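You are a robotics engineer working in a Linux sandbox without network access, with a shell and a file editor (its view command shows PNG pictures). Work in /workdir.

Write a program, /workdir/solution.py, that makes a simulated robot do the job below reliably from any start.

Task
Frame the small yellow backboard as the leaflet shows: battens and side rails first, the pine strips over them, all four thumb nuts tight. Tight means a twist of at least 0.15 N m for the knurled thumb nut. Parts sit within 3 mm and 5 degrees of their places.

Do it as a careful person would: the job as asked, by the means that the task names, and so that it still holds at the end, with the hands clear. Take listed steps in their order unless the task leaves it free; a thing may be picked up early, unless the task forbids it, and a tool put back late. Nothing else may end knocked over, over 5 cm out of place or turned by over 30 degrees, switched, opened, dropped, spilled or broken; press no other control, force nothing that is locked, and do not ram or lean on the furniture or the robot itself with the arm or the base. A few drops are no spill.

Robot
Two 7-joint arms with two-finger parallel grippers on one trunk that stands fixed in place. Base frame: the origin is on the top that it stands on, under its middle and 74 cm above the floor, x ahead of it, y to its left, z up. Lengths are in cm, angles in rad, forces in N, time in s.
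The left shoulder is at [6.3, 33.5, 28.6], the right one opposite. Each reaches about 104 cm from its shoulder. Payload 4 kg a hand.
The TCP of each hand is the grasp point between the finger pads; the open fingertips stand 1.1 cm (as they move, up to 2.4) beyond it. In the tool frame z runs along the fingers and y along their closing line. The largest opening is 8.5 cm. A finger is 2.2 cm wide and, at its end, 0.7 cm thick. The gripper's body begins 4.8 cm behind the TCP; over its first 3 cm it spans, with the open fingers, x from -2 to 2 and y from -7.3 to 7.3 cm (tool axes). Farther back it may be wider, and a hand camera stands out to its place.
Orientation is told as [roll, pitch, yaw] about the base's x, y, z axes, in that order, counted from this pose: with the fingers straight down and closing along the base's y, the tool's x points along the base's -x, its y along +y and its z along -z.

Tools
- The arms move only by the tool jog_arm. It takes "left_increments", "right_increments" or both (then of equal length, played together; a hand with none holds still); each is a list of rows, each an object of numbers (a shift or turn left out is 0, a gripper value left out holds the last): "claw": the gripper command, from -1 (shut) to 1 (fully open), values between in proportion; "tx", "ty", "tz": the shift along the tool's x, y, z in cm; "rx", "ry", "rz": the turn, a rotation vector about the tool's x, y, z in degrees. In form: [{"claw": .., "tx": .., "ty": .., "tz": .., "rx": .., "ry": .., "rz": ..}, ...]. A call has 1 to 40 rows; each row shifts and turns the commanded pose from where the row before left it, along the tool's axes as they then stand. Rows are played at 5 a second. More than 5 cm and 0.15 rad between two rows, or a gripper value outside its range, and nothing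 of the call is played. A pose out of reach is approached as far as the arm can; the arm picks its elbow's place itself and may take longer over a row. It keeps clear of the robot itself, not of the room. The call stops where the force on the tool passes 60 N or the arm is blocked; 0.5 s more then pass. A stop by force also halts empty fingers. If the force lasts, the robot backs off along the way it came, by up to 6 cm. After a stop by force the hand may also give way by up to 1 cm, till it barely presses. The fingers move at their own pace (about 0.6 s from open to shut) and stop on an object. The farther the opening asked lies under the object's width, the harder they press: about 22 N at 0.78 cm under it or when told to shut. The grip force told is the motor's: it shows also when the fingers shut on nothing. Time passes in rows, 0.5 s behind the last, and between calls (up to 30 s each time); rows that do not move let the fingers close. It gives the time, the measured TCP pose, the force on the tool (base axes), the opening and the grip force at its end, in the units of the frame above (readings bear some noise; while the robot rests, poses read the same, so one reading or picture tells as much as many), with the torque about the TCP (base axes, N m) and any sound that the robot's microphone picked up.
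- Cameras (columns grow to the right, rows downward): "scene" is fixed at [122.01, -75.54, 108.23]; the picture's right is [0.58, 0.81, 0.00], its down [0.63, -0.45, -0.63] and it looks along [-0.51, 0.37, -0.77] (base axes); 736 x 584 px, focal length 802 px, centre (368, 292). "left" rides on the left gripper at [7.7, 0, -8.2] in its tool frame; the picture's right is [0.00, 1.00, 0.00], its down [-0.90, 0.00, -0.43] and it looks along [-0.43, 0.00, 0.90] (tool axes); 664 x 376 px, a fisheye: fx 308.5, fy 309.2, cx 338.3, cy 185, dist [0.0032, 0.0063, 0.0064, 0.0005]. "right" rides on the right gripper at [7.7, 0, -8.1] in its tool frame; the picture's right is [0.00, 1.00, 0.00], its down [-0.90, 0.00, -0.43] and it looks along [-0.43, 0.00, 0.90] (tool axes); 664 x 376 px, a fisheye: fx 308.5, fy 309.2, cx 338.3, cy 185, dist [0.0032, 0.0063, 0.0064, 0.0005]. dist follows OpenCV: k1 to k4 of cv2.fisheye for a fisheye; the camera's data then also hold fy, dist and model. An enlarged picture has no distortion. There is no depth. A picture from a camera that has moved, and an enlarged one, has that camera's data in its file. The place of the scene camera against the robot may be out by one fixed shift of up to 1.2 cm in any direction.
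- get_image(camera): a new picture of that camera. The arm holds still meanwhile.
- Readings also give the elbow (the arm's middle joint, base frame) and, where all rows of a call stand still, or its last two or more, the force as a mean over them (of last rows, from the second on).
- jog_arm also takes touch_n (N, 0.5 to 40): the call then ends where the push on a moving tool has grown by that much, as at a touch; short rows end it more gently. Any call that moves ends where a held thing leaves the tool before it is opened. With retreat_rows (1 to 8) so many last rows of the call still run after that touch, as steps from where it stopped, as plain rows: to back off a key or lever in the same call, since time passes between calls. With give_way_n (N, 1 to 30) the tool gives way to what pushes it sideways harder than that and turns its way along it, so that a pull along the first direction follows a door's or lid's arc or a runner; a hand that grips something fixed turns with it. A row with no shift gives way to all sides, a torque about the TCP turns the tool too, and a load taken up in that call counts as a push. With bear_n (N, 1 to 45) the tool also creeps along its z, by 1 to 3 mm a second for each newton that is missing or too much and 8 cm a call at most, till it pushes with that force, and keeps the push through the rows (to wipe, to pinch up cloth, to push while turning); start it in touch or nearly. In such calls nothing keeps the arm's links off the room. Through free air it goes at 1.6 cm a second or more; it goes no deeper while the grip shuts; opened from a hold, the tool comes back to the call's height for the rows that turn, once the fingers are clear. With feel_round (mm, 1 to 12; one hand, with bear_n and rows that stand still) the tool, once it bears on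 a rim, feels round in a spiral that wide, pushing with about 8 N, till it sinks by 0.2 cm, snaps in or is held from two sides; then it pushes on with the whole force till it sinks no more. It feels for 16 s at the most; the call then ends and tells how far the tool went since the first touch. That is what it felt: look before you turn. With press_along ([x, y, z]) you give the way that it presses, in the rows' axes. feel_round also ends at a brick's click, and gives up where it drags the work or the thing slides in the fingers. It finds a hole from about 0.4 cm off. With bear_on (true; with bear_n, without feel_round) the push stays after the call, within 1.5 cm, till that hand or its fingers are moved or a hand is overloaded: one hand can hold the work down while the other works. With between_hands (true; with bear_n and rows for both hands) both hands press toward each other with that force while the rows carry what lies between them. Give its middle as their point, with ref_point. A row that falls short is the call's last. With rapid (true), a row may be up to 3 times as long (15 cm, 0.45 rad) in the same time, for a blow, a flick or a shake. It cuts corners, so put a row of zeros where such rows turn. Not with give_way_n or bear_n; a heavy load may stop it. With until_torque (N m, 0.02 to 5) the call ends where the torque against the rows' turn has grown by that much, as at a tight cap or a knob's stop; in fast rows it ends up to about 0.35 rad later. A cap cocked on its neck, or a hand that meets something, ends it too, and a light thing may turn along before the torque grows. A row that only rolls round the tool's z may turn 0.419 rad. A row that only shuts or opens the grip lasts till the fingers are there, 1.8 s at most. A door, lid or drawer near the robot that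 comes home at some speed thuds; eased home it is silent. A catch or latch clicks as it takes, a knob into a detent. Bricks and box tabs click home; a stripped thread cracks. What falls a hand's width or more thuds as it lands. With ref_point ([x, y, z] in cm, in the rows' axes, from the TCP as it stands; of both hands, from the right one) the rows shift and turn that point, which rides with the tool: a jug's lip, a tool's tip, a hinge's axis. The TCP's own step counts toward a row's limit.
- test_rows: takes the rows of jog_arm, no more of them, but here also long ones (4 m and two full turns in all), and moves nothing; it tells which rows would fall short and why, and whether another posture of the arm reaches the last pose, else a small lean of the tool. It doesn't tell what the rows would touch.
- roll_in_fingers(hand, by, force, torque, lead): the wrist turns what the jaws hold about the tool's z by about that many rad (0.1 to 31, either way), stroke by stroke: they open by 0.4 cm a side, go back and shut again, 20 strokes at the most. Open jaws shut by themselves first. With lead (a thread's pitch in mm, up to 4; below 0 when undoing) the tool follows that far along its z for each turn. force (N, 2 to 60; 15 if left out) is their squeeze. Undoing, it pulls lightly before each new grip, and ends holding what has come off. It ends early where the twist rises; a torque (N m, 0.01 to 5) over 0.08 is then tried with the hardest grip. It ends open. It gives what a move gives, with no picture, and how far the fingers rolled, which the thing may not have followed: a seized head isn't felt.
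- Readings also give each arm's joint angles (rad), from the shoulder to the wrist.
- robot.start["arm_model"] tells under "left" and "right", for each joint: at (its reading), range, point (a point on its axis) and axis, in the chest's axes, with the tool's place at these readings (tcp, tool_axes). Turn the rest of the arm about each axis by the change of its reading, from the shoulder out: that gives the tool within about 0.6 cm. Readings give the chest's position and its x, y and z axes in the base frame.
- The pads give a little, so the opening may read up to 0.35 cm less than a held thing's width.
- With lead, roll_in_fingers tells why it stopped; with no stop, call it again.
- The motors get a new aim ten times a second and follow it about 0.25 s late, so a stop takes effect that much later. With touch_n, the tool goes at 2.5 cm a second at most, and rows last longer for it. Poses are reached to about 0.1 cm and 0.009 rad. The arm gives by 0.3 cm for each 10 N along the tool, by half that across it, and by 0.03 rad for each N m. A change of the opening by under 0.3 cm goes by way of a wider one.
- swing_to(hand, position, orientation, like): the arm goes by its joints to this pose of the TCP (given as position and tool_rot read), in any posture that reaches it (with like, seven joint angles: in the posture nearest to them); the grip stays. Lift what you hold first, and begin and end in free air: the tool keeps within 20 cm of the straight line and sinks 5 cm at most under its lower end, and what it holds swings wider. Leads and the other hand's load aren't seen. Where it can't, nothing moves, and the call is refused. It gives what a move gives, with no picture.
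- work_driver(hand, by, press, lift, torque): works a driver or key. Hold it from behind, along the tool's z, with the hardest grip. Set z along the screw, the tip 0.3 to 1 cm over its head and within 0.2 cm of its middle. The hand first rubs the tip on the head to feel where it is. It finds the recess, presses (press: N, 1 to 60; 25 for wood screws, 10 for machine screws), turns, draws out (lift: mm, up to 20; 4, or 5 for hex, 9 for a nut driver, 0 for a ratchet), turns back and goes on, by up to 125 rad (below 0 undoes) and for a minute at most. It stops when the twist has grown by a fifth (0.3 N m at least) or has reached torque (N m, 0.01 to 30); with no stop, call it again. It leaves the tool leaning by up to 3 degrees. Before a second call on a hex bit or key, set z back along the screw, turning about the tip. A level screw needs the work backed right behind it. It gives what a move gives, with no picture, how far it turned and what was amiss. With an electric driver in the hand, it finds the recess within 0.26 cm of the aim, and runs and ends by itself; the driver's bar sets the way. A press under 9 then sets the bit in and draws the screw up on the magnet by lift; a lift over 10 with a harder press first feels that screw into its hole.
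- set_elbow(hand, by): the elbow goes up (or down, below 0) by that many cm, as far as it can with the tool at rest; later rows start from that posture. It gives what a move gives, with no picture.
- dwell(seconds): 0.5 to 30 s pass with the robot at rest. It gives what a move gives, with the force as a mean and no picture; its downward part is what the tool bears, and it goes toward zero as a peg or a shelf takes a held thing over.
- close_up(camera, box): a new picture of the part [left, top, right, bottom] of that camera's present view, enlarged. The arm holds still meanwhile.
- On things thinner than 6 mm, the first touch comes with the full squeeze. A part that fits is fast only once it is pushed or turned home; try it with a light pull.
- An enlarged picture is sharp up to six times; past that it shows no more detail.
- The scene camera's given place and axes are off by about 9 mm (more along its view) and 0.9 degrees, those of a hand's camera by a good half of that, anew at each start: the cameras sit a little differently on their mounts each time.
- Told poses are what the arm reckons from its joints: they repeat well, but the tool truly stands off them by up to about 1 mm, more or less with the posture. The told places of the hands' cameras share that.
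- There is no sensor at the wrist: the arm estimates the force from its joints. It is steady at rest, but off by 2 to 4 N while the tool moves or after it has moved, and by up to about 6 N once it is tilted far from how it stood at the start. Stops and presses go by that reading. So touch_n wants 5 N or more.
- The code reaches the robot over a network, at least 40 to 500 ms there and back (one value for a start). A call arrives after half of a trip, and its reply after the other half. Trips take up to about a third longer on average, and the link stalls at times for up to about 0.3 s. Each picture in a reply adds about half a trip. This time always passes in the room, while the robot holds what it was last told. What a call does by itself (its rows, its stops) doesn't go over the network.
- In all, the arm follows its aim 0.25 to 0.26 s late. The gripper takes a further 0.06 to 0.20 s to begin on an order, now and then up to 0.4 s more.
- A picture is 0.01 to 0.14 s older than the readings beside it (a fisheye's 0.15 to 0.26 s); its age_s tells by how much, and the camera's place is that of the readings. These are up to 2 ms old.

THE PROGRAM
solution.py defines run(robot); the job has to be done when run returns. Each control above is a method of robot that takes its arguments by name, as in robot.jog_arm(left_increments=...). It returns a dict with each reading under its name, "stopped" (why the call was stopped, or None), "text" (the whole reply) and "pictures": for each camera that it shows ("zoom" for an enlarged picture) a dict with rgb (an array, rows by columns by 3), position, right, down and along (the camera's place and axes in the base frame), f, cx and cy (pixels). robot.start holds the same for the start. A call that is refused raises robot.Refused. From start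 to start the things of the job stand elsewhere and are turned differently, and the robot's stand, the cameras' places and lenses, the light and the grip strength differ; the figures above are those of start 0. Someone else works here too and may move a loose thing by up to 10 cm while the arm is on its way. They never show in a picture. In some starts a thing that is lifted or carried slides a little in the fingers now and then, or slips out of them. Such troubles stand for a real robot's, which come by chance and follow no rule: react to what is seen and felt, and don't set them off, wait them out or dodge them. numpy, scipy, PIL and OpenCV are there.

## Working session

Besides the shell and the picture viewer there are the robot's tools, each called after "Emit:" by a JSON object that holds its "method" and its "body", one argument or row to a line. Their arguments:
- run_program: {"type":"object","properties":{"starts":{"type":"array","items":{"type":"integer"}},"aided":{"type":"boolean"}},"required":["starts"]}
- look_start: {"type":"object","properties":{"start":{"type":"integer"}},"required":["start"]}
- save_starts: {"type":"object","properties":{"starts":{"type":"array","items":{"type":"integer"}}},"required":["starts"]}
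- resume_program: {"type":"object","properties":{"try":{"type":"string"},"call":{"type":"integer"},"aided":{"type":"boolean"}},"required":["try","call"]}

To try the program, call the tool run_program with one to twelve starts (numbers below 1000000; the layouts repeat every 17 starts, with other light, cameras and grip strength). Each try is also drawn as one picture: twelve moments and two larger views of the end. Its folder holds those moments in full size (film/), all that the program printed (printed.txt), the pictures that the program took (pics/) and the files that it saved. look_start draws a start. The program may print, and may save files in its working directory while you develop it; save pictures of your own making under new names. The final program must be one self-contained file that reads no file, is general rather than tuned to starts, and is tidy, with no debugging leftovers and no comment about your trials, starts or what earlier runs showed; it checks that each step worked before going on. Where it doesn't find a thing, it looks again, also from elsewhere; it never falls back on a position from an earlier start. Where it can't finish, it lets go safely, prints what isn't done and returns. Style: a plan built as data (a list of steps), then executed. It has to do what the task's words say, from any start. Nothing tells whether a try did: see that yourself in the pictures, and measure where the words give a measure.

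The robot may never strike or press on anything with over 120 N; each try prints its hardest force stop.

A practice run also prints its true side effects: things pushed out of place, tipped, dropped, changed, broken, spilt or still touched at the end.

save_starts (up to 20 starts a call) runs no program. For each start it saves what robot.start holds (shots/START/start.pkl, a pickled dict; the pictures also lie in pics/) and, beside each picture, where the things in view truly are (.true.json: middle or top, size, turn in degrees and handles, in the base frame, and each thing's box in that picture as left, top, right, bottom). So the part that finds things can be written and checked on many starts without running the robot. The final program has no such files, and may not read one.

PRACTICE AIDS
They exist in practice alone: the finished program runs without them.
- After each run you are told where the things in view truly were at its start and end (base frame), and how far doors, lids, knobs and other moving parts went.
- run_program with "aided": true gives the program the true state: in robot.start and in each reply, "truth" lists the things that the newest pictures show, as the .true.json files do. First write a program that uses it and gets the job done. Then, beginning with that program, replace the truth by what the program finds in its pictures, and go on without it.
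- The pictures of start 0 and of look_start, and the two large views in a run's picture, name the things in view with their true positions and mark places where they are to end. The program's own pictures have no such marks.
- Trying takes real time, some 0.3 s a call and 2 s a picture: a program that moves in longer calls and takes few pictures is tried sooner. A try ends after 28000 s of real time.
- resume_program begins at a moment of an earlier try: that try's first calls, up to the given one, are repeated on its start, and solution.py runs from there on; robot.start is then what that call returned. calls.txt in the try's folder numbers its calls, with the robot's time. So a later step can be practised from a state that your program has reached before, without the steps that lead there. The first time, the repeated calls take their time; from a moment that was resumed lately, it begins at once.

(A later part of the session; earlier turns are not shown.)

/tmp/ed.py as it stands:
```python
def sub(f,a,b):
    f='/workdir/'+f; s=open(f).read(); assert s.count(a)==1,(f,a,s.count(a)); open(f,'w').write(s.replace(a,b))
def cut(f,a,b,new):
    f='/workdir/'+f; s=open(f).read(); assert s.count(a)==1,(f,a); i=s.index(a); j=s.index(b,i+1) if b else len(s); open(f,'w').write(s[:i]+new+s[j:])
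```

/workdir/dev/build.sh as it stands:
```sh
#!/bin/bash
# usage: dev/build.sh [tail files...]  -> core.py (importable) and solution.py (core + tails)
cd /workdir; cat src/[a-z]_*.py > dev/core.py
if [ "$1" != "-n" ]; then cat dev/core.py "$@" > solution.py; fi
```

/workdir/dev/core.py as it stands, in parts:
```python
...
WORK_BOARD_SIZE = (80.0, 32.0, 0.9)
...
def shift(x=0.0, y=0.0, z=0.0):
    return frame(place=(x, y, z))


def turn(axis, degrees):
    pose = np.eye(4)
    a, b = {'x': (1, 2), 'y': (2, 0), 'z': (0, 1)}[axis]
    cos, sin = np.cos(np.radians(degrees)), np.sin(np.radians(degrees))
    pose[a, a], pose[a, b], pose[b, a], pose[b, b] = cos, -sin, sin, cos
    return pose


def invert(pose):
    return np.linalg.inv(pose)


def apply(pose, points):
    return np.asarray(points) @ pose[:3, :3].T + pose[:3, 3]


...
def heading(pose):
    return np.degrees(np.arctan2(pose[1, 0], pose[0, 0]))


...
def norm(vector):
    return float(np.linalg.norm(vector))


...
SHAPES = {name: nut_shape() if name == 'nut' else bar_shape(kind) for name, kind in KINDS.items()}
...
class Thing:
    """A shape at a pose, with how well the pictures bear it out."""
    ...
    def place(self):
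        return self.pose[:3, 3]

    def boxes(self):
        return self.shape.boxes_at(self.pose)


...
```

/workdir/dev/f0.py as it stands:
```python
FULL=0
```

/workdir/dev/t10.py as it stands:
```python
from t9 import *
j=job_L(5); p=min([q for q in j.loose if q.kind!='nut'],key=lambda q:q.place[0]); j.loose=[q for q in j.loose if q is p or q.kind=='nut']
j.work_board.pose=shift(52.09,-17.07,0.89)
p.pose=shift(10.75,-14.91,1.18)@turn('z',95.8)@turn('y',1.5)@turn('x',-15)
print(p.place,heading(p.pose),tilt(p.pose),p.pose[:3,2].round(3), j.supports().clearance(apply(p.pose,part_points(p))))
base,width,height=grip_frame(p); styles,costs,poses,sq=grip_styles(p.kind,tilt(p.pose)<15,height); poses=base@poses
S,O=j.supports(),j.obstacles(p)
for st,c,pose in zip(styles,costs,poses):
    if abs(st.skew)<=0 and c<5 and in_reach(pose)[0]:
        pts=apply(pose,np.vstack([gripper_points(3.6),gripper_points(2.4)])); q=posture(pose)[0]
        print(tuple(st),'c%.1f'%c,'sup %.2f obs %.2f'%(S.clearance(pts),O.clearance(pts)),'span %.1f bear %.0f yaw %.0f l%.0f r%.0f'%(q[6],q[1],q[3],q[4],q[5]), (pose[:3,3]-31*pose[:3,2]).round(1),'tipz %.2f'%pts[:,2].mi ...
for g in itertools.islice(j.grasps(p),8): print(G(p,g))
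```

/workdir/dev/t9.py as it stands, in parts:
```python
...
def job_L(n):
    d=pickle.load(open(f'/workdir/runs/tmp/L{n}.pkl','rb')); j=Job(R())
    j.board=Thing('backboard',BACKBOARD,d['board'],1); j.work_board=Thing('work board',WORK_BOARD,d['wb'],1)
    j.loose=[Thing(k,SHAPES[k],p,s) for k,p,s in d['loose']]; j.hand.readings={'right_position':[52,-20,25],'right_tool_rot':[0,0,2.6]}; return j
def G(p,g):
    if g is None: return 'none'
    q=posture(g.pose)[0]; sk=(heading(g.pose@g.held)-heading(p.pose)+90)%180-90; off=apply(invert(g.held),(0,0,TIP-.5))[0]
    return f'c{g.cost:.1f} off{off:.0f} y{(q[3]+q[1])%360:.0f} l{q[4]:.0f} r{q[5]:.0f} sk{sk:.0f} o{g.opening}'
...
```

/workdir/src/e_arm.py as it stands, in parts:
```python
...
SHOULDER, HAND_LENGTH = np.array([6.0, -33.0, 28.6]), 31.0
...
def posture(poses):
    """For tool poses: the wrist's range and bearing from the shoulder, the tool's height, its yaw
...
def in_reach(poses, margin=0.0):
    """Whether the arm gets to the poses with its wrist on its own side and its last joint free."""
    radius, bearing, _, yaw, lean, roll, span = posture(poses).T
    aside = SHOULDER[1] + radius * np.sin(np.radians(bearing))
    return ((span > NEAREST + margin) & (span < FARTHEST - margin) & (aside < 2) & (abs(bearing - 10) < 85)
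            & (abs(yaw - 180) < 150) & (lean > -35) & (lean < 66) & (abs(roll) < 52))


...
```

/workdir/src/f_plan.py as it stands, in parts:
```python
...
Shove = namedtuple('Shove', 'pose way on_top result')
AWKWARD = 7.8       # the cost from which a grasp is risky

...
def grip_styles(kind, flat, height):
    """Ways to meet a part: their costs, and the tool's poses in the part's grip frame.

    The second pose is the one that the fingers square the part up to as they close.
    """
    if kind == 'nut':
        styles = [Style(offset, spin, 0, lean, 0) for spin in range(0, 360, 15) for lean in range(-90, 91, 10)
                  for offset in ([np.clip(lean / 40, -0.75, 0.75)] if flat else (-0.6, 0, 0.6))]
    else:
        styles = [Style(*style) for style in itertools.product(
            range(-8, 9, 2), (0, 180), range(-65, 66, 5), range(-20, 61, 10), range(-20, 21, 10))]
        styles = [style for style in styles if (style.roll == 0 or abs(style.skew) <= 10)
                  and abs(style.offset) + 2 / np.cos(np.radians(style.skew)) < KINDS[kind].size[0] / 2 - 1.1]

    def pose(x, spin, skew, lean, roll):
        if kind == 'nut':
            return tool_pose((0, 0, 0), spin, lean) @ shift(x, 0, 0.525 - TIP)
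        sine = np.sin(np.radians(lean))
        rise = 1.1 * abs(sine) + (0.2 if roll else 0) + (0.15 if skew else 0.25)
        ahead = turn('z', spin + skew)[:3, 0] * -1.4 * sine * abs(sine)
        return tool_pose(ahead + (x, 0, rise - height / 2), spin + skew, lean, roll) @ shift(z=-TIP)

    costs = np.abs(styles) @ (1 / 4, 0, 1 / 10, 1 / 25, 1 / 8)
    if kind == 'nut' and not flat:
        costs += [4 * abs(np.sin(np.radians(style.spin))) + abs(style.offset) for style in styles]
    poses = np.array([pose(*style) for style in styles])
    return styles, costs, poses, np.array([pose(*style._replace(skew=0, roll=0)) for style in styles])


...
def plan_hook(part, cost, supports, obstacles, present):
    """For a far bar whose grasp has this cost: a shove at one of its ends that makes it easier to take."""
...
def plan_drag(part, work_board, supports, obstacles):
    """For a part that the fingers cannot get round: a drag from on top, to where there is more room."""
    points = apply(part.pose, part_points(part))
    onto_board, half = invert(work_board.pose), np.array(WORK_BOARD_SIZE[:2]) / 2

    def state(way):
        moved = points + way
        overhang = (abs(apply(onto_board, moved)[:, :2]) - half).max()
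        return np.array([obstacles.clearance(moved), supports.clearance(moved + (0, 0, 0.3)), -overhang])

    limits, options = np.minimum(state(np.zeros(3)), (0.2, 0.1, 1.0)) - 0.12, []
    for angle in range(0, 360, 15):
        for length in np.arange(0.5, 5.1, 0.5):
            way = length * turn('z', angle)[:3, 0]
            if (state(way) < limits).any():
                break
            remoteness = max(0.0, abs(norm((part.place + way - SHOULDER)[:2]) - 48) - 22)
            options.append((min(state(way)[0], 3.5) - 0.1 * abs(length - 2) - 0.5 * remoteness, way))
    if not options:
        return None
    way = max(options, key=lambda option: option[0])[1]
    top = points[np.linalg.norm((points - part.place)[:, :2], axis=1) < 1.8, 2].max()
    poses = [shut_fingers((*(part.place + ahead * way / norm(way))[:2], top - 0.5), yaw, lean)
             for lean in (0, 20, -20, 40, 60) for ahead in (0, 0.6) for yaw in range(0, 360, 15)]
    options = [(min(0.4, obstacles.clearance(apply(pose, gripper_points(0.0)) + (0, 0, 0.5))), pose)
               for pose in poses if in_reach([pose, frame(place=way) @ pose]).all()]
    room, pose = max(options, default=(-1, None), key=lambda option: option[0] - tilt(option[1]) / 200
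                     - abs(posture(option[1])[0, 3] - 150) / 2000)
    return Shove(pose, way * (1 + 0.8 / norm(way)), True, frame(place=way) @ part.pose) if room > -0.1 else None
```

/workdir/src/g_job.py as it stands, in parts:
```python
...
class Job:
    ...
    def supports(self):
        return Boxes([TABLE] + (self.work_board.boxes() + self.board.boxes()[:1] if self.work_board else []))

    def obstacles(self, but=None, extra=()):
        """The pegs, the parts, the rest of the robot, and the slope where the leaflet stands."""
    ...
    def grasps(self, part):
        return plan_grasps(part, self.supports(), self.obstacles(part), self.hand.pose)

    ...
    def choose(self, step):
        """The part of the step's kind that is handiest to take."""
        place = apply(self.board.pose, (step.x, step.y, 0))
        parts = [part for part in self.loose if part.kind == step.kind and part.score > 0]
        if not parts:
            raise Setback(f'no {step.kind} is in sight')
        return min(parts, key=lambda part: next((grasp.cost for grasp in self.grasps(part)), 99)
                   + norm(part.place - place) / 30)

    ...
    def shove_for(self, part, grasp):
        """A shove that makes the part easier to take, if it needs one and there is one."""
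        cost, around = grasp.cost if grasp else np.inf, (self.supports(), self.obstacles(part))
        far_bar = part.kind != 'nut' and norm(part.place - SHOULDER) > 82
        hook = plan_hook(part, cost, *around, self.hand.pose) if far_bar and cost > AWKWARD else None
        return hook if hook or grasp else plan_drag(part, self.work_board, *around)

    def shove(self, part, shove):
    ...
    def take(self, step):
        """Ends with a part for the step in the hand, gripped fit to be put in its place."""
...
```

```bash
cd /workdir/dev; cat > e.py <<'E'
from ed import *
sub('f_plan.py',"range(-20, 61, 10), range(-20, 21, 10))]","range(-20, 61, 10), range(-20, 21, 5))]")
sub('f_plan.py',"(style.roll == 0 or abs(style.skew) <= 10)","(style.roll == 0 or abs(style.skew) <= 5)")
sub('f_plan.py',"""    onto_board, half = invert(work_board.pose), np.array(WORK_BOARD_SIZE[:2]) / 2

    def state""","""    on_table = part.place[2] < work_board.place[2] + 0.15
    onto_board, half = invert(work_board.pose), np.array(WORK_BOARD_SIZE[:2]) / 2 + (20 * on_table, 0)

    def state""")
sub('f_plan.py',"for lean in (0, 20, -20, 40, 60) for ahead","for lean in (0, 20, -20, 40, 60, 72) for ahead")
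sub('e_arm.py',"(lean < 66)","(lean < 73)")
sub('g_job.py',"""        cost, around = grasp.cost if grasp else np.inf, (self.supports(), self.obstacles(part))
        far_bar = part.kind != 'nut' and norm(part.place - SHOULDER) > 82
        hook = plan_hook(part, cost, *around, self.hand.pose) if far_bar and cost > AWKWARD else None
        return hook if hook or grasp else plan_drag(part, self.work_board, *around)
""","""        cost, shove = grasp.cost if grasp else np.inf, None
        if cost > AWKWARD and part.kind != 'nut' and norm(part.place - SHOULDER) > 82:
            shove = plan_hook(part, cost, self.supports(), self.obstacles(part), self.hand.pose)
        if cost > HOPELESS and not shove:
            edges = [board.boxes()[0] for board in (self.work_board, self.board)
                     if board.place[2] > part.place[2] - 0.15]
            shove = plan_drag(part, self.work_board, self.supports(), self.obstacles(part, edges))
        return shove
""")
sub('f_plan.py',"AWKWARD = 7.8       # the cost from which a grasp is risky","AWKWARD, HOPELESS = 7.8, 14.0       # the costs from which a grasp is risky, and likely to fail")
E
python3 e.py; ./build.sh -n; python3 t10.py | tail -8
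cat > t11.py <<'E'
from t9 import *
def case(name,kind,pose,L=5):
    j=job_L(L); j.loose=[q for q in j.loose if q.kind=='nut' and norm(q.place-pose[:3,3])>4]; j.work_board.pose=shift(52.,-17.,0.9)
    p=Thing(kind,SHAPES[kind],pose,1); j.loose.append(p); t0=time.time(); g=next(j.grasps(p),None); o=name+': '+G(p,g)
    for k in range(4):
        v=j.shove_for(p,g)
        if not v: break
        p.pose=v.result; g=next(j.grasps(p),None); q=posture(v.pose)[0]; o+=f' ~{"DRAG" if v.on_top else "hook"}{v.way[:2].round(1)} l{q[4]:.0f} y{q[3]:.0f}>({p.place[0]:.1f},{p.place[1]:.1f} h{heading(p.pose)%180:.0f}) '+G(p,g)
    print(o,'%.0fs'%(time.time()-t0),flush=True)
if __name__=='__main__':
  case('near flat','long strip',shift(10.7,-14.9,.6)@turn('z',90))
  case('near flat96','long strip',shift(9.5,-14.9,.6)@turn('z',96))
  case('far flat','long strip',shift(93.3,-14.9,.6)@turn('z',90))
  case('very far','long strip',shift(106,-16.1,.6)@turn('z',101))
  case('far103','long strip',shift(103,-12,.6)@turn('z',101))
  case('by backboard','long strip',shift(52,-23.8,1.5))
  case('front edge','long strip',shift(52,-34.3,.6))
  case('nut by backboard','nut',shift(52,-23.8,1.5))
E
python3 t11.py
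```

```text
c6.9 off-6 y270 l-21 r-4 sk-7 o4.2
c14.6 off0 y223 l-9 r11 sk-49 o8.2
c14.6 off-2 y228 l-10 r12 sk-44 o7.4
c14.8 off0 y214 l-8 r9 sk-59 o8.5
c14.9 off0 y43 l9 r-11 sk-49 o8.2
c14.9 off-2 y48 l10 r-12 sk-44 o7.4
c15.1 off0 y219 l-8 r10 sk-54 o8.5
c15.2 off0 y34 l8 r-9 sk-59 o8.5
near flat: none ~DRAG[0.  5.3] l-20 y151>(10.7,-10.4 h90) none ~DRAG[-0.  -1.8] l-20 y148>(10.7,-11.4 h90) none ~DRAG[0.  1.8] l-20 y148>(10.7,-10.4 h90) none ~DRAG[-0.  -1.8] l-20 y148>(10.7,-11.4 h90) none 2s
near flat96: c5.5 off4 y276 l-10 r-10 sk-2 o3.6 0s
far flat: none ~DRAG[-0.  -2.8] l40 y146>(93.3,-16.9 h90) none ~DRAG[-0.  -2.8] l40 y147>(93.3,-18.9 h90) none ~DRAG[-0.  -2.8] l40 y149>(93.3,-20.9 h90) none ~DRAG[-0.  -2.8] l40 y150>(93.3,-22.9 h90) none 1s
very far: none 0s
far103: none ~DRAG[-5.6 -1.5] l60 y163>(98.2,-13.3 h101) c12.1 off-3 y216 l60 r0 sk-65 o8.5 ~hook[ 7.8 -0.2] l60 y179>(101.7,-13.4 h76) c10.0 off-1 y206 l60 r0 sk-50 o8.2 ~hook[-4.6  1.8] l50 y182>(99.7,-12.6 h61) c7.4 off-3 y236 l60 r10 sk-14 o4.4 1s
by backboard: none ~DRAG[ 2.2 -0.6] l-0 y154>(53.4,-24.2 h0) c5.3 off-2 y180 l-0 r-10 sk0 o4.2 1s
front edge: none ~DRAG[-5.8  0. ] l-0 y152>(47.0,-34.3 h0) none ~DRAG[-1.8  0. ] l-0 y152>(46.0,-34.3 h0) none ~DRAG[-1.8  0. ] l-0 y152>(45.0,-34.3 h0) none ~DRAG[1.8 0. ] l-0 y152>(46.0,-34.3 h0) none 2s
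nut by backboard: c0.1 off-0 y90 l-0 r0 sk0 o4.3 0sTraceback (most recent call last):
  File "/workdir/dev/e.py", line 2, in <module>
    sub('f_plan.py',"range(-20, 61, 10), range(-20, 21, 10))]","range(-20, 61, 10), range(-20, 21, 5))]")
    ~~~^^^^^^^^^^^^^^^^^^^^^^^^^^^^^^^^^^^^^^^^^^^^^^^^^^^^^^^^^^^^^^^^^^^^^^^^^^^^^^^^^^^^^^^^^^^^^^^^^^
  File "/workdir/dev/ed.py", line 2, in sub
    f='/workdir/'+f; s=open(f).read(); assert s.count(a)==1,(f,a,s.count(a)); open(f,'w').write(s.replace(a,b))
                       ~~~~^^^
FileNotFoundError: [Errno 2] No such file or directory: '/workdir/f_plan.py'
```

```bash
cd /workdir/dev; sed -i "s#sub('\([a-z]_\)#sub('src/\1#" e.py; python3 e.py && ./build.sh -n; python3 t10.py | tail -8;python3 t11.py
```

```text
c5.1 off0 y273 l-11 r0 sk-3 o4.2
c6.3 off-4 y266 l-19 r1 sk-10 o4.4
c6.7 off-2 y266 l-19 r1 sk-10 o4.4
c6.9 off-6 y270 l-21 r-4 sk-7 o4.2
c7.0 off0 y266 l-19 r1 sk-10 o4.4
c7.9 off0 y278 l-12 r0 sk2 o4.4
c8.6 off2 y268 l-10 r0 sk-7 o4.4
c8.7 off2 y266 l-19 r1 sk-10 o4.4
near flat: none ~DRAG[-2.  2.] l-20 y150>(9.3,-13.5 h90) c4.4 off0 y270 l-10 r-5 sk-1 o3.1 1s
near flat96: c4.3 off6 y276 l-0 r-5 sk0 o3.6 0s
far flat: none ~DRAG[ 4.2 -2.4] l40 y165>(96.8,-16.9 h90) c15.1 off1 y225 l60 r0 sk-45 o7.4 ~hook[ 8.9 -2.4] l60 y179>(100.8,-18.0 h60) c7.6 off-3 y220 l60 r0 sk-20 o5.2 1s
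very far: none ~DRAG[-5.6 -1.5] l72 y166>(101.2,-17.4 h101) none ~hook[-3.4 -1. ] l60 y180>(99.8,-17.8 h111) c11.4 off5 y166 l60 r0 sk55 o8.5 ~hook[6.5 4.3] l60 y182>(102.7,-15.9 h136) c8.9 off5 y166 l60 r0 sk30 o5.8 1s
far103: none ~DRAG[-4.6 -2.7] l60 y163>(99.1,-14.2 h101) c16.9 off-1 y166 l60 r0 sk65 o8.5 ~hook[8.3 4. ] l60 y181>(102.9,-12.4 h131) c9.9 off3 y176 l60 r0 sk45 o7.4 1s
by backboard: none ~DRAG[-0.  -1.8] l-0 y154>(52.0,-24.8 h0) c3.5 off0 y180 l-0 r-5 sk0 o4.2 0s
front edge: none ~DRAG[-2.8  0. ] l-0 y182>(50.0,-34.3 h0) none ~DRAG[-2.8  0. ] l-0 y182>(48.0,-34.3 h0) none ~DRAG[2.8 0. ] l-0 y182>(50.0,-34.3 h0) none ~DRAG[-2.8  0. ] l-0 y182>(48.0,-34.3 h0) none 2s
nut by backboard: c0.1 off-0 y90 l-0 r0 sk0 o4.3 0s
```

```bash
cd /workdir; cat dev/trace.py | cut -c1-250; grep -h "sight" runs/01[36]_*/out.txt | cut -c1-130 | awk '{print}' | grep nut | head -50
```

```text
# ================= dev tracing =================
import pickle as _pk, time as _tm, traceback as _tb
_OUT=open('out.txt','w'); _T0=_tm.time(); _PICS=[]; _JOB=[None]; _N=[0]
def P(*a):
    print(*a,file=_OUT,flush=True)
def F(x,d=2): return np.array2string(np.round(np.asarray(x,float),d)+0.,separator=',',max_line_width=200,suppress_small=True).replace(' ','')
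def D(p): return f'{p.kind}{F(p.place)} h{heading(p.pose):.1f} T{tilt(p.pose):.0f} s{p.score:.2f}'
def TP(T):
    q=posture(T)[0]; return f'{F(T[:3,3])} yaw{(q[3]+q[1])%360:.1f} l{q[4]:.1f} r{q[5]:.1f} d{q[6]:.0f}'
class _Spy:
    def __init__(s,r): s.r=r; s.start=r.start; s.Refused=r.Refused
    def __getattr__(s,n):
        def f(**k):
            t=_tm.time(); _N[0]+=1
            try: r=getattr(s.r,n)(**k)
            except Exception as e: P('   #%d'%_N[0],n,'EXC',repr(e)[:300]); raise
            rows=k.get('right_increments'); opt={a:b for a,b in k.items() if a not in('right_increments','left_increments','press_along','camera','hand')}
            if n=='close_up': _PICS.append(dict(pic=r['pictures']['zoom'],tool=_JOB[0].hand.pose,opening=_JOB[0].hand.opening,mount=_JOB[0].hand.mount.copy(),call=_N[0],truth=r.get('truth'))); P(f'   #{_N[0]} PIC {len(_PICS)-1}')
            elif n=='test_rows':
                if 'every row' not in r['text']: P(f'   #{_N[0]} test',r['text'][:300].replace('\n',' | '))
            elif 'right_position' in r:
                T=frame(Rotation.from_euler('xyz',r['right_tool_rot']).as_matrix(),r['right_position'])@DOWN
                ex=' | '.join(l for l in r['text'].split('\n') if not l.startswith(('left','right','chest','time_s')) and l.strip())
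                P(f'   #{_N[0]} {n[:4]}{len(rows) if rows else ""}',opt or '',TP(T),'F'+F(r['right_ft_force'],0),'Mz%.2f'%r['right_moment'][2],'o%.2f'%r['right_opening'],'q'+F(r['right_joint angles'],1),'t%.0f/%.0f'%(r['time_s'],_tm.time()-_T0),ex[:4
            return r
        return f
def _wrap(name,after=None,before=None):
    g=getattr(Job,name)
    def f(self,*a,**k):
        _JOB[0]=self
        if before: P(before(self,*a))
        try: r=g(self,*a,**k)
        except Setback as e: P(' !!',name,e); raise
        if after: P(after(self,r,*a))
        return r
    setattr(Job,name,f)
_wrap('get_ready',lambda s,r:'left elbow '+F(s.hand.readings['left_elbow'])+F(s.hand.readings['left_position']))
_NM={'small yellow backboard':'backboard','yellow frame batten':'batten','brown side rail':'side rail','short pine cover strip':'short strip','long pine cover strip':'long strip','knurled thumb nut':'nut'}
def _cmp(s):
    T={}
    for p in _PICS[-7:]:
        t=p['truth'] or []
        for x in (t['things'] if isinstance(t,dict) else t):
            if x['name'] in _NM and not any(k[0]==_NM[x['name']] and norm(np.subtract(k[1],x['centre']))<.3 for k in T): T[(_NM[x['name']],tuple(x['centre']))]=x
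    out=[]; known=s.loose+[Thing(st.kind,None,s.board.pose@slot(st)) for st in s.done]
    for (k,c),x in T.items():
        if k!='backboard' and not any(p.kind==k and norm(p.place-c)<.45 for p in known): out.append(f' MISSED {k}{F(c)} yaw{x["yaw"]} T{x["tilt"]}')
    for p in s.loose if T else []:
        if not any(p.kind==k and norm(p.place-c)<.45 for k,c in T): out.append(' GHOST '+D(p))
    return ''.join('\n'+o for o in out)
_wrap('survey',lambda s,r,*a:'SURVEY mount'+F(to_twist(s.hand.mount),3)+' '+D(s.board)+' '+D(s.work_board)+'\n  '+'\n  '.join(D(p) for p in s.loose)+_cmp(s))
def _save(s,step,attempt):
    if s.work_board: _pk.dump(dict(board=s.board.pose,wb=s.work_board.pose,loose=[(p.kind,p.pose,p.score) for p in s.loose],done=[PLAN.index(d) for d in s.done],mount=s.hand.mount),open(f'state{_N[0]}.pkl','wb'))
    return f'=== STEP {PLAN.index(step)} {step.action} {step.kind} attempt {attempt} after call {_N[0]}'
_wrap('carry_out',before=_save)
def _H(s): return F(s.held[:3,3])+' rot'+F(np.degrees(to_twist(nearest_twin(s.held@(DOWN if s.held[2,2]<0 else np.eye(4)),np.eye(4)))[3:]),1)
_wrap('shove',before=lambda s,p,v:f' SHOVE top={v.on_top} {D(p)} by {F(v.way)} at {TP(v.pose)} expect {F(v.result[:3,3])} h{heading(v.result):.0f}')
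_wrap('grasp_for',lambda s,g,p:f' NO GRASP {D(p)}' if g is None else f' grasp {D(p)} -> c{g.cost:.1f} {TP(g.pose)} o{g.opening} skew{(heading(g.pose@g.held)-heading(p.pose)+90)%180-90:.0f} x{g.held[0,3]:.1f}')
_wrap('recheck',lambda s,r,ps,v:' recheck '+'; '.join(D(p) for p in ps))
_wrap('search',lambda s,r,*v:' search '+'; '.join(D(p) for p in r)+' missing '+str(s.missing()))
_wrap('measure_held',lambda s,r,v:' held '+_H(s)+(f' s{r.score:.2f}' if r else ' UNSEEN')+f' handy={is_handy(s.part,s.held)}',lambda s,v:' held before '+_H(s))
_wrap('line_up',lambda s,r,st:' line_up '+TP(r)+' vs board '+F(handiest(s.seats(st))[:3,3])+f' s{s.last.score:.2f}')
_wrap('overlook',lambda s,r:' overlook '+D(s.board))
_wrap('sight',lambda s,r,st:' SIGHT '+D(r[0])+f' gap{r[1]:.2f} err'+F(to_twist(invert(s.board.pose@slot(st))@r[0].pose),2) if r[0] else ' SIGHT none')
_wrap('set_down',lambda s,r:' set down '+D(s.part)); _wrap('pick'); _wrap('press_again',before=lambda *a:' PRESS AGAIN')
def restore(job,file):
    d=_pk.load(open(file,'rb')); job.hand.mount[:]=d['mount']; sh=BACKBOARD
    job.done=[PLAN[i] for i in d['done']]
    for st in job.done[:12]: sh=sh.joined(SHAPES[st.kind],slot(st))
    job.board=Thing('backboard',sh,d['board'],1); job.work_board=Thing('work board',WORK_BOARD,d['wb'],1)
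    job.loose=[Thing(k,SHAPES[k],p,s) for k,p,s in d['loose']]; _JOB[0]=job
_run=run
def traced(body):
    def run(robot):
        try: body(_Spy(robot))
        except BaseException as e:
            P(_tb.format_exc()); print('CRASH',repr(e)[:200])
        finally:
            for p in _PICS: p['pic']=dict(p['pic'],rgb=cv2.imencode('.jpg',p['pic']['rgb'][...,::-1],[1,96])[1])
            _pk.dump(_PICS,open('views.pkl','wb')); P('END real %.0f cpu %.0f'%(_tm.time()-_T0,_tm.process_time()))
    return run
run=traced(_run)
 !! carry_out no nut is in sight
```

```bash
cd /workdir; grep -h "SIGHT" runs/016_*/out.txt | grep nut | cut -c1-130 | head -30; echo; grep -h "SIGHT" runs/016_*/out.txt | grep -v nut | awk '{print $2,$(NF-2),$(NF-1)}' | sort | awk '{printf "%s | ", $0}' | cut -c1-1500
```

```text
 SIGHT nut[23.57,-2.52,5.91] h-6.8 T0 s0.87 gap0.54 err[-0.02,0.06,0.54,0.,0.,0.]
 SIGHT nut[23.59,-2.51,5.92] h-6.7 T1 s0.88 gap0.49 err[-0.04,0.04,0.48,0.,0.01,0.]
 SIGHT nut[49.02,-5.57,5.91] h-6.8 T1 s0.87 gap0.62 err[-0.02,0.05,0.6,0.,-0.01,0.]
 SIGHT nut[49.04,-5.55,5.95] h-6.8 T0 s0.86 gap0.72 err[-0.04,0.03,0.71,0.,-0.01,0.]
 SIGHT nut[21.61,-20.08,5.95] h-6.4 T1 s0.87 gap0.44 err[-0.06,0.03,0.44,0.,0.,0.]
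 SIGHT nut[21.63,-20.1,5.94] h-6.3 T0 s0.87 gap0.48 err[-0.1,-0.04,0.47,0.,-0.01,0.]
 SIGHT nut[39.33,-3.55,5.89] h-0.0 T1 s0.85 gap0.48 err[-0.01,0.08,0.46,0.,-0.01,0.]
 SIGHT nut[39.32,-3.55,5.91] h0.0 T1 s0.89 gap0.48 err[-0.02,0.03,0.46,0.01,-0.01,0.]
 SIGHT nut[64.96,-3.61,5.94] h-0.0 T1 s0.86 gap0.56 err[-0.03,-0.01,0.54,0.,-0.01,0.]
 SIGHT nut[39.43,-21.22,5.97] h0.1 T1 s0.86 gap0.53 err[0.01,0.03,0.5,0.,0.02,0.]
 SIGHT nut[39.45,-21.19,5.97] h0.1 T1 s0.86 gap0.54 err[0.01,0.03,0.52,0.,0.02,0.]
 SIGHT nut[65.08,-21.17,6.] h0.2 T0 s0.89 gap0.60 err[0.,-0.02,0.59,0.,-0.01,0.]
 SIGHT nut[39.11,-6.19,6.01] h0.8 T1 s0.85 gap0.59 err[0.06,0.02,0.58,0.,0.01,0.]
 SIGHT nut[39.12,-6.18,6.02] h0.8 T1 s0.84 gap0.59 err[0.02,-0.03,0.58,0.,0.01,0.]
 SIGHT nut[64.67,-5.9,5.94] h0.8 T0 s0.86 gap0.59 err[-0.04,-0.07,0.58,0.,0.,0.]
 SIGHT nut[39.29,-23.75,5.98] h0.6 T1 s0.87 gap0.49 err[-0.01,-0.02,0.48,0.,0.01,0.]
 SIGHT nut[39.3,-23.74,5.97] h0.8 T0 s0.87 gap0.48 err[-0.06,0.,0.48,0.,0.,0.]
 SIGHT nut[64.86,-23.47,5.97] h0.6 T1 s0.87 gap0.58 err[-0.03,-0.03,0.56,0.,0.01,0.]
 SIGHT nut[46.56,-26.67,6.02] h88.1 T0 s0.87 gap0.62 err[0.06,0.03,0.62,0.,0.,0.]
 SIGHT nut[46.56,-26.68,6.03] h88.1 T0 s0.86 gap0.60 err[0.03,0.05,0.6,0.,0.,0.]
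 SIGHT nut[47.42,-1.05,5.92] h88.0 T1 s0.83 gap0.51 err[0.05,0.07,0.5,-0.01,-0.01,0.]
 SIGHT nut[47.39,-1.04,5.91] h88.0 T1 s0.84 gap0.50 err[0.03,0.06,0.5,-0.01,-0.01,0.]
 SIGHT nut[64.2,-27.24,6.] h88.1 T1 s0.86 gap0.53 err[0.05,0.,0.52,0.,-0.01,0.]
 SIGHT nut[65.09,-1.66,5.96] h88.0 T1 s0.89 gap0.45 err[0.06,0.06,0.43,-0.01,-0.01,0.]

batten[46.92,-13.79,2.61] s0.93 gap0.01 | batten[51.85,-5.91,2.61] s0.92 gap-0.00 | batten[51.95,-21.37,2.63] s0.92 gap0.01 | batten[51.95,-3.76,2.63] s0.94 gap-0.04 | batten[52.,-23.58,2.59] s0.95 gap-0.02 | batten[52.13,-3.58,2.65] s0.91 gap0.01 | batten[52.19,-21.26,2.69] s0.91 gap0.05 | batten[64.59,-14.41,2.61] s0.93 gap-0.02 | long s0.88 gap0.14 | long s0.91 gap0.03 | long s0.92 gap-0.08 | long s0.93 gap-0.04 | long s0.93 gap-0.04 | long s0.93 gap-0.14 | long s0.96 gap0.49 | long s0.98 gap0.46 | none  SIGHT none SIGHT | none  SIGHT none SIGHT | none  SIGHT none SIGHT | none  SIGHT none SIGHT | none  SIGHT none SIGHT | none  SIGHT none SIGHT | none  SIGHT none SIGHT | none  SIGHT none SIGHT | none  SIGHT none SIGHT | none  SIGHT none SIGHT | none  SIGHT none SIGHT | none  SIGHT none SIGHT | none  SIGHT none SIGHT | none  SIGHT none SIGHT | short s0.86 gap0.01 | short s0.88 gap-0.02 | short s0.90 gap-0.10 | short s0.90 gap0.01 | short s0.91 gap-0.03 | short s0.93 gap-0.01 | short s0.93 gap-0.03 | short s0.95 gap-0.11 | side s0.84 gap0.34 | side s0.85 gap0.20 | side s0.85 gap0.23 | side s0.86 gap0.30 | side s0.87 gap-0.06 | side s0.87 gap0.22 | side s0.87 gap0.43 | side s0.90 gap0.14 | 
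```

```bash
cd /workdir/dev; cat > e.py <<'E'
from ed import *
sub('src/f_plan.py',"/ 2 + (20 * on_table, 0)","/ 2 + np.multiply(on_table, (20, 5))")
sub('src/g_job.py',"""        \"\"\"The part of the step's kind that is handiest to take.\"\"\"
        place = apply(self.board.pose, (step.x, step.y, 0))
        parts = [part for part in self.loose if part.kind == step.kind and part.score > 0]
""","""        \"\"\"The part of the step's kind that is handiest to take; a nut on a stud is not pulled at.\"\"\"
        place = apply(self.board.pose, (step.x, step.y, step.z))
        parts = [part for part in self.loose if part.kind == step.kind and part.score > 0
                 and not (part.kind == 'nut' and norm(part.place - place) < 1.0)]
""")
E
python3 e.py && ./build.sh -n; python3 t11.py | sed -n 7p; python3 t9.py 2>&1 | cut -c1-420; cd ..; dev/build.sh dev/trace.py dev/f0.py dev/x3.py
```

```text
front edge: none ~DRAG[-3.3 -1.9] l-0 y167>(49.4,-35.8 h0) c0.1 off0 y180 l-0 r0 sk0 o3.6 0s
L0 | lo(91 h109 T0) c7.3 off-0 y134 l50 r-0 sk25 o5.5 3s
L1 | lo(87 h90 T0) c7.5 off0 y245 l50 r0 sk-25 o5.5 1s
L2 | lo(10 h91 T90) c8.8 off0 y271 l-10 r-5 sk-1 o3.0 | lo(92 h106 T11) c9.4 off-1 y161 l50 r6 sk50 o8.2 ~hook9.2 l40>(89 h136) c5.3 off-0 y147 l46 r5 sk8 o4.2 3s
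L3 | lo(88 h101 T0) c7.8 off0 y241 l40 r0 sk-40 o6.8 ~hook9.2 l40>(84 h71) c3.6 off-0 y71 l-20 r-5 sk-2 o4.2 1s
L4 | lo(97 h147 T3) c5.5 off-1 y153 l57 r-3 sk9 o4.4 0s
L5 | lo(11 h93 T14) c4.8 off0 y269 l-17 r-1 sk-5 o4.2 | lo(91 h89 T0) c7.2 off0 y239 l50 r0 sk-30 o5.8 1s
L6 | lo(99 h100 T0) c12.1 off-3 y215 l60 r0 sk-65 o8.5 ~hook7.8 l60>(102 h75) c10.0 off-1 y205 l60 r0 sk-50 o8.2 ~hook4.9 l60>(100 h60) c7.4 off-3 y235 l60 r10 sk-14 o4.4 1s
L7 | lo(93 h75 T10) c7.1 off1 y240 l56 r2 sk-17 o4.2 1s
L9 | lo(93 h51 T4) c4.8 off0 y227 l47 r1 sk-4 o4.2 0s
L11 | sh(86 h93 T0) c6.1 off0 y273 l30 r15 sk-7 o4.2 | lo(90 h92 T6) c7.6 off0 y246 l43 r6 sk-30 o5.8 | nu(13 h88 T45) c5.8 off0 y4 l16 r-11 sk0 o4.3 1s
L12 | lo(90 h76 T6) c5.0 off0 y256 l40 r13 sk-8 o4.4 0s
L13 | ba(70 h178 T0) c4.5 off-0 y178 l-10 r-10 sk-2 o4.2 | lo(87 h90 T0) c6.3 off0 y245 l40 r0 sk-25 o5.5 1s
L14 | lo(89 h90 T0) c7.6 off0 y240 l40 r0 sk-30 o5.8 1s
L15 | sh(96 h111 T7) c11.4 off-1 y169 l53 r4 sk55 o8.5 ~hook6.7 l50>(93 h136) c8.4 off-7 y147 l57 r-7 sk17 o4.2 ~hook7.8 l50>(95 h166) c4.4 off-1 y177 l57 r13 sk0 o4.2 | lo(88 h97 T2) c7.2 off0 y250 l50 r3 sk-30 o5.8 2s
```

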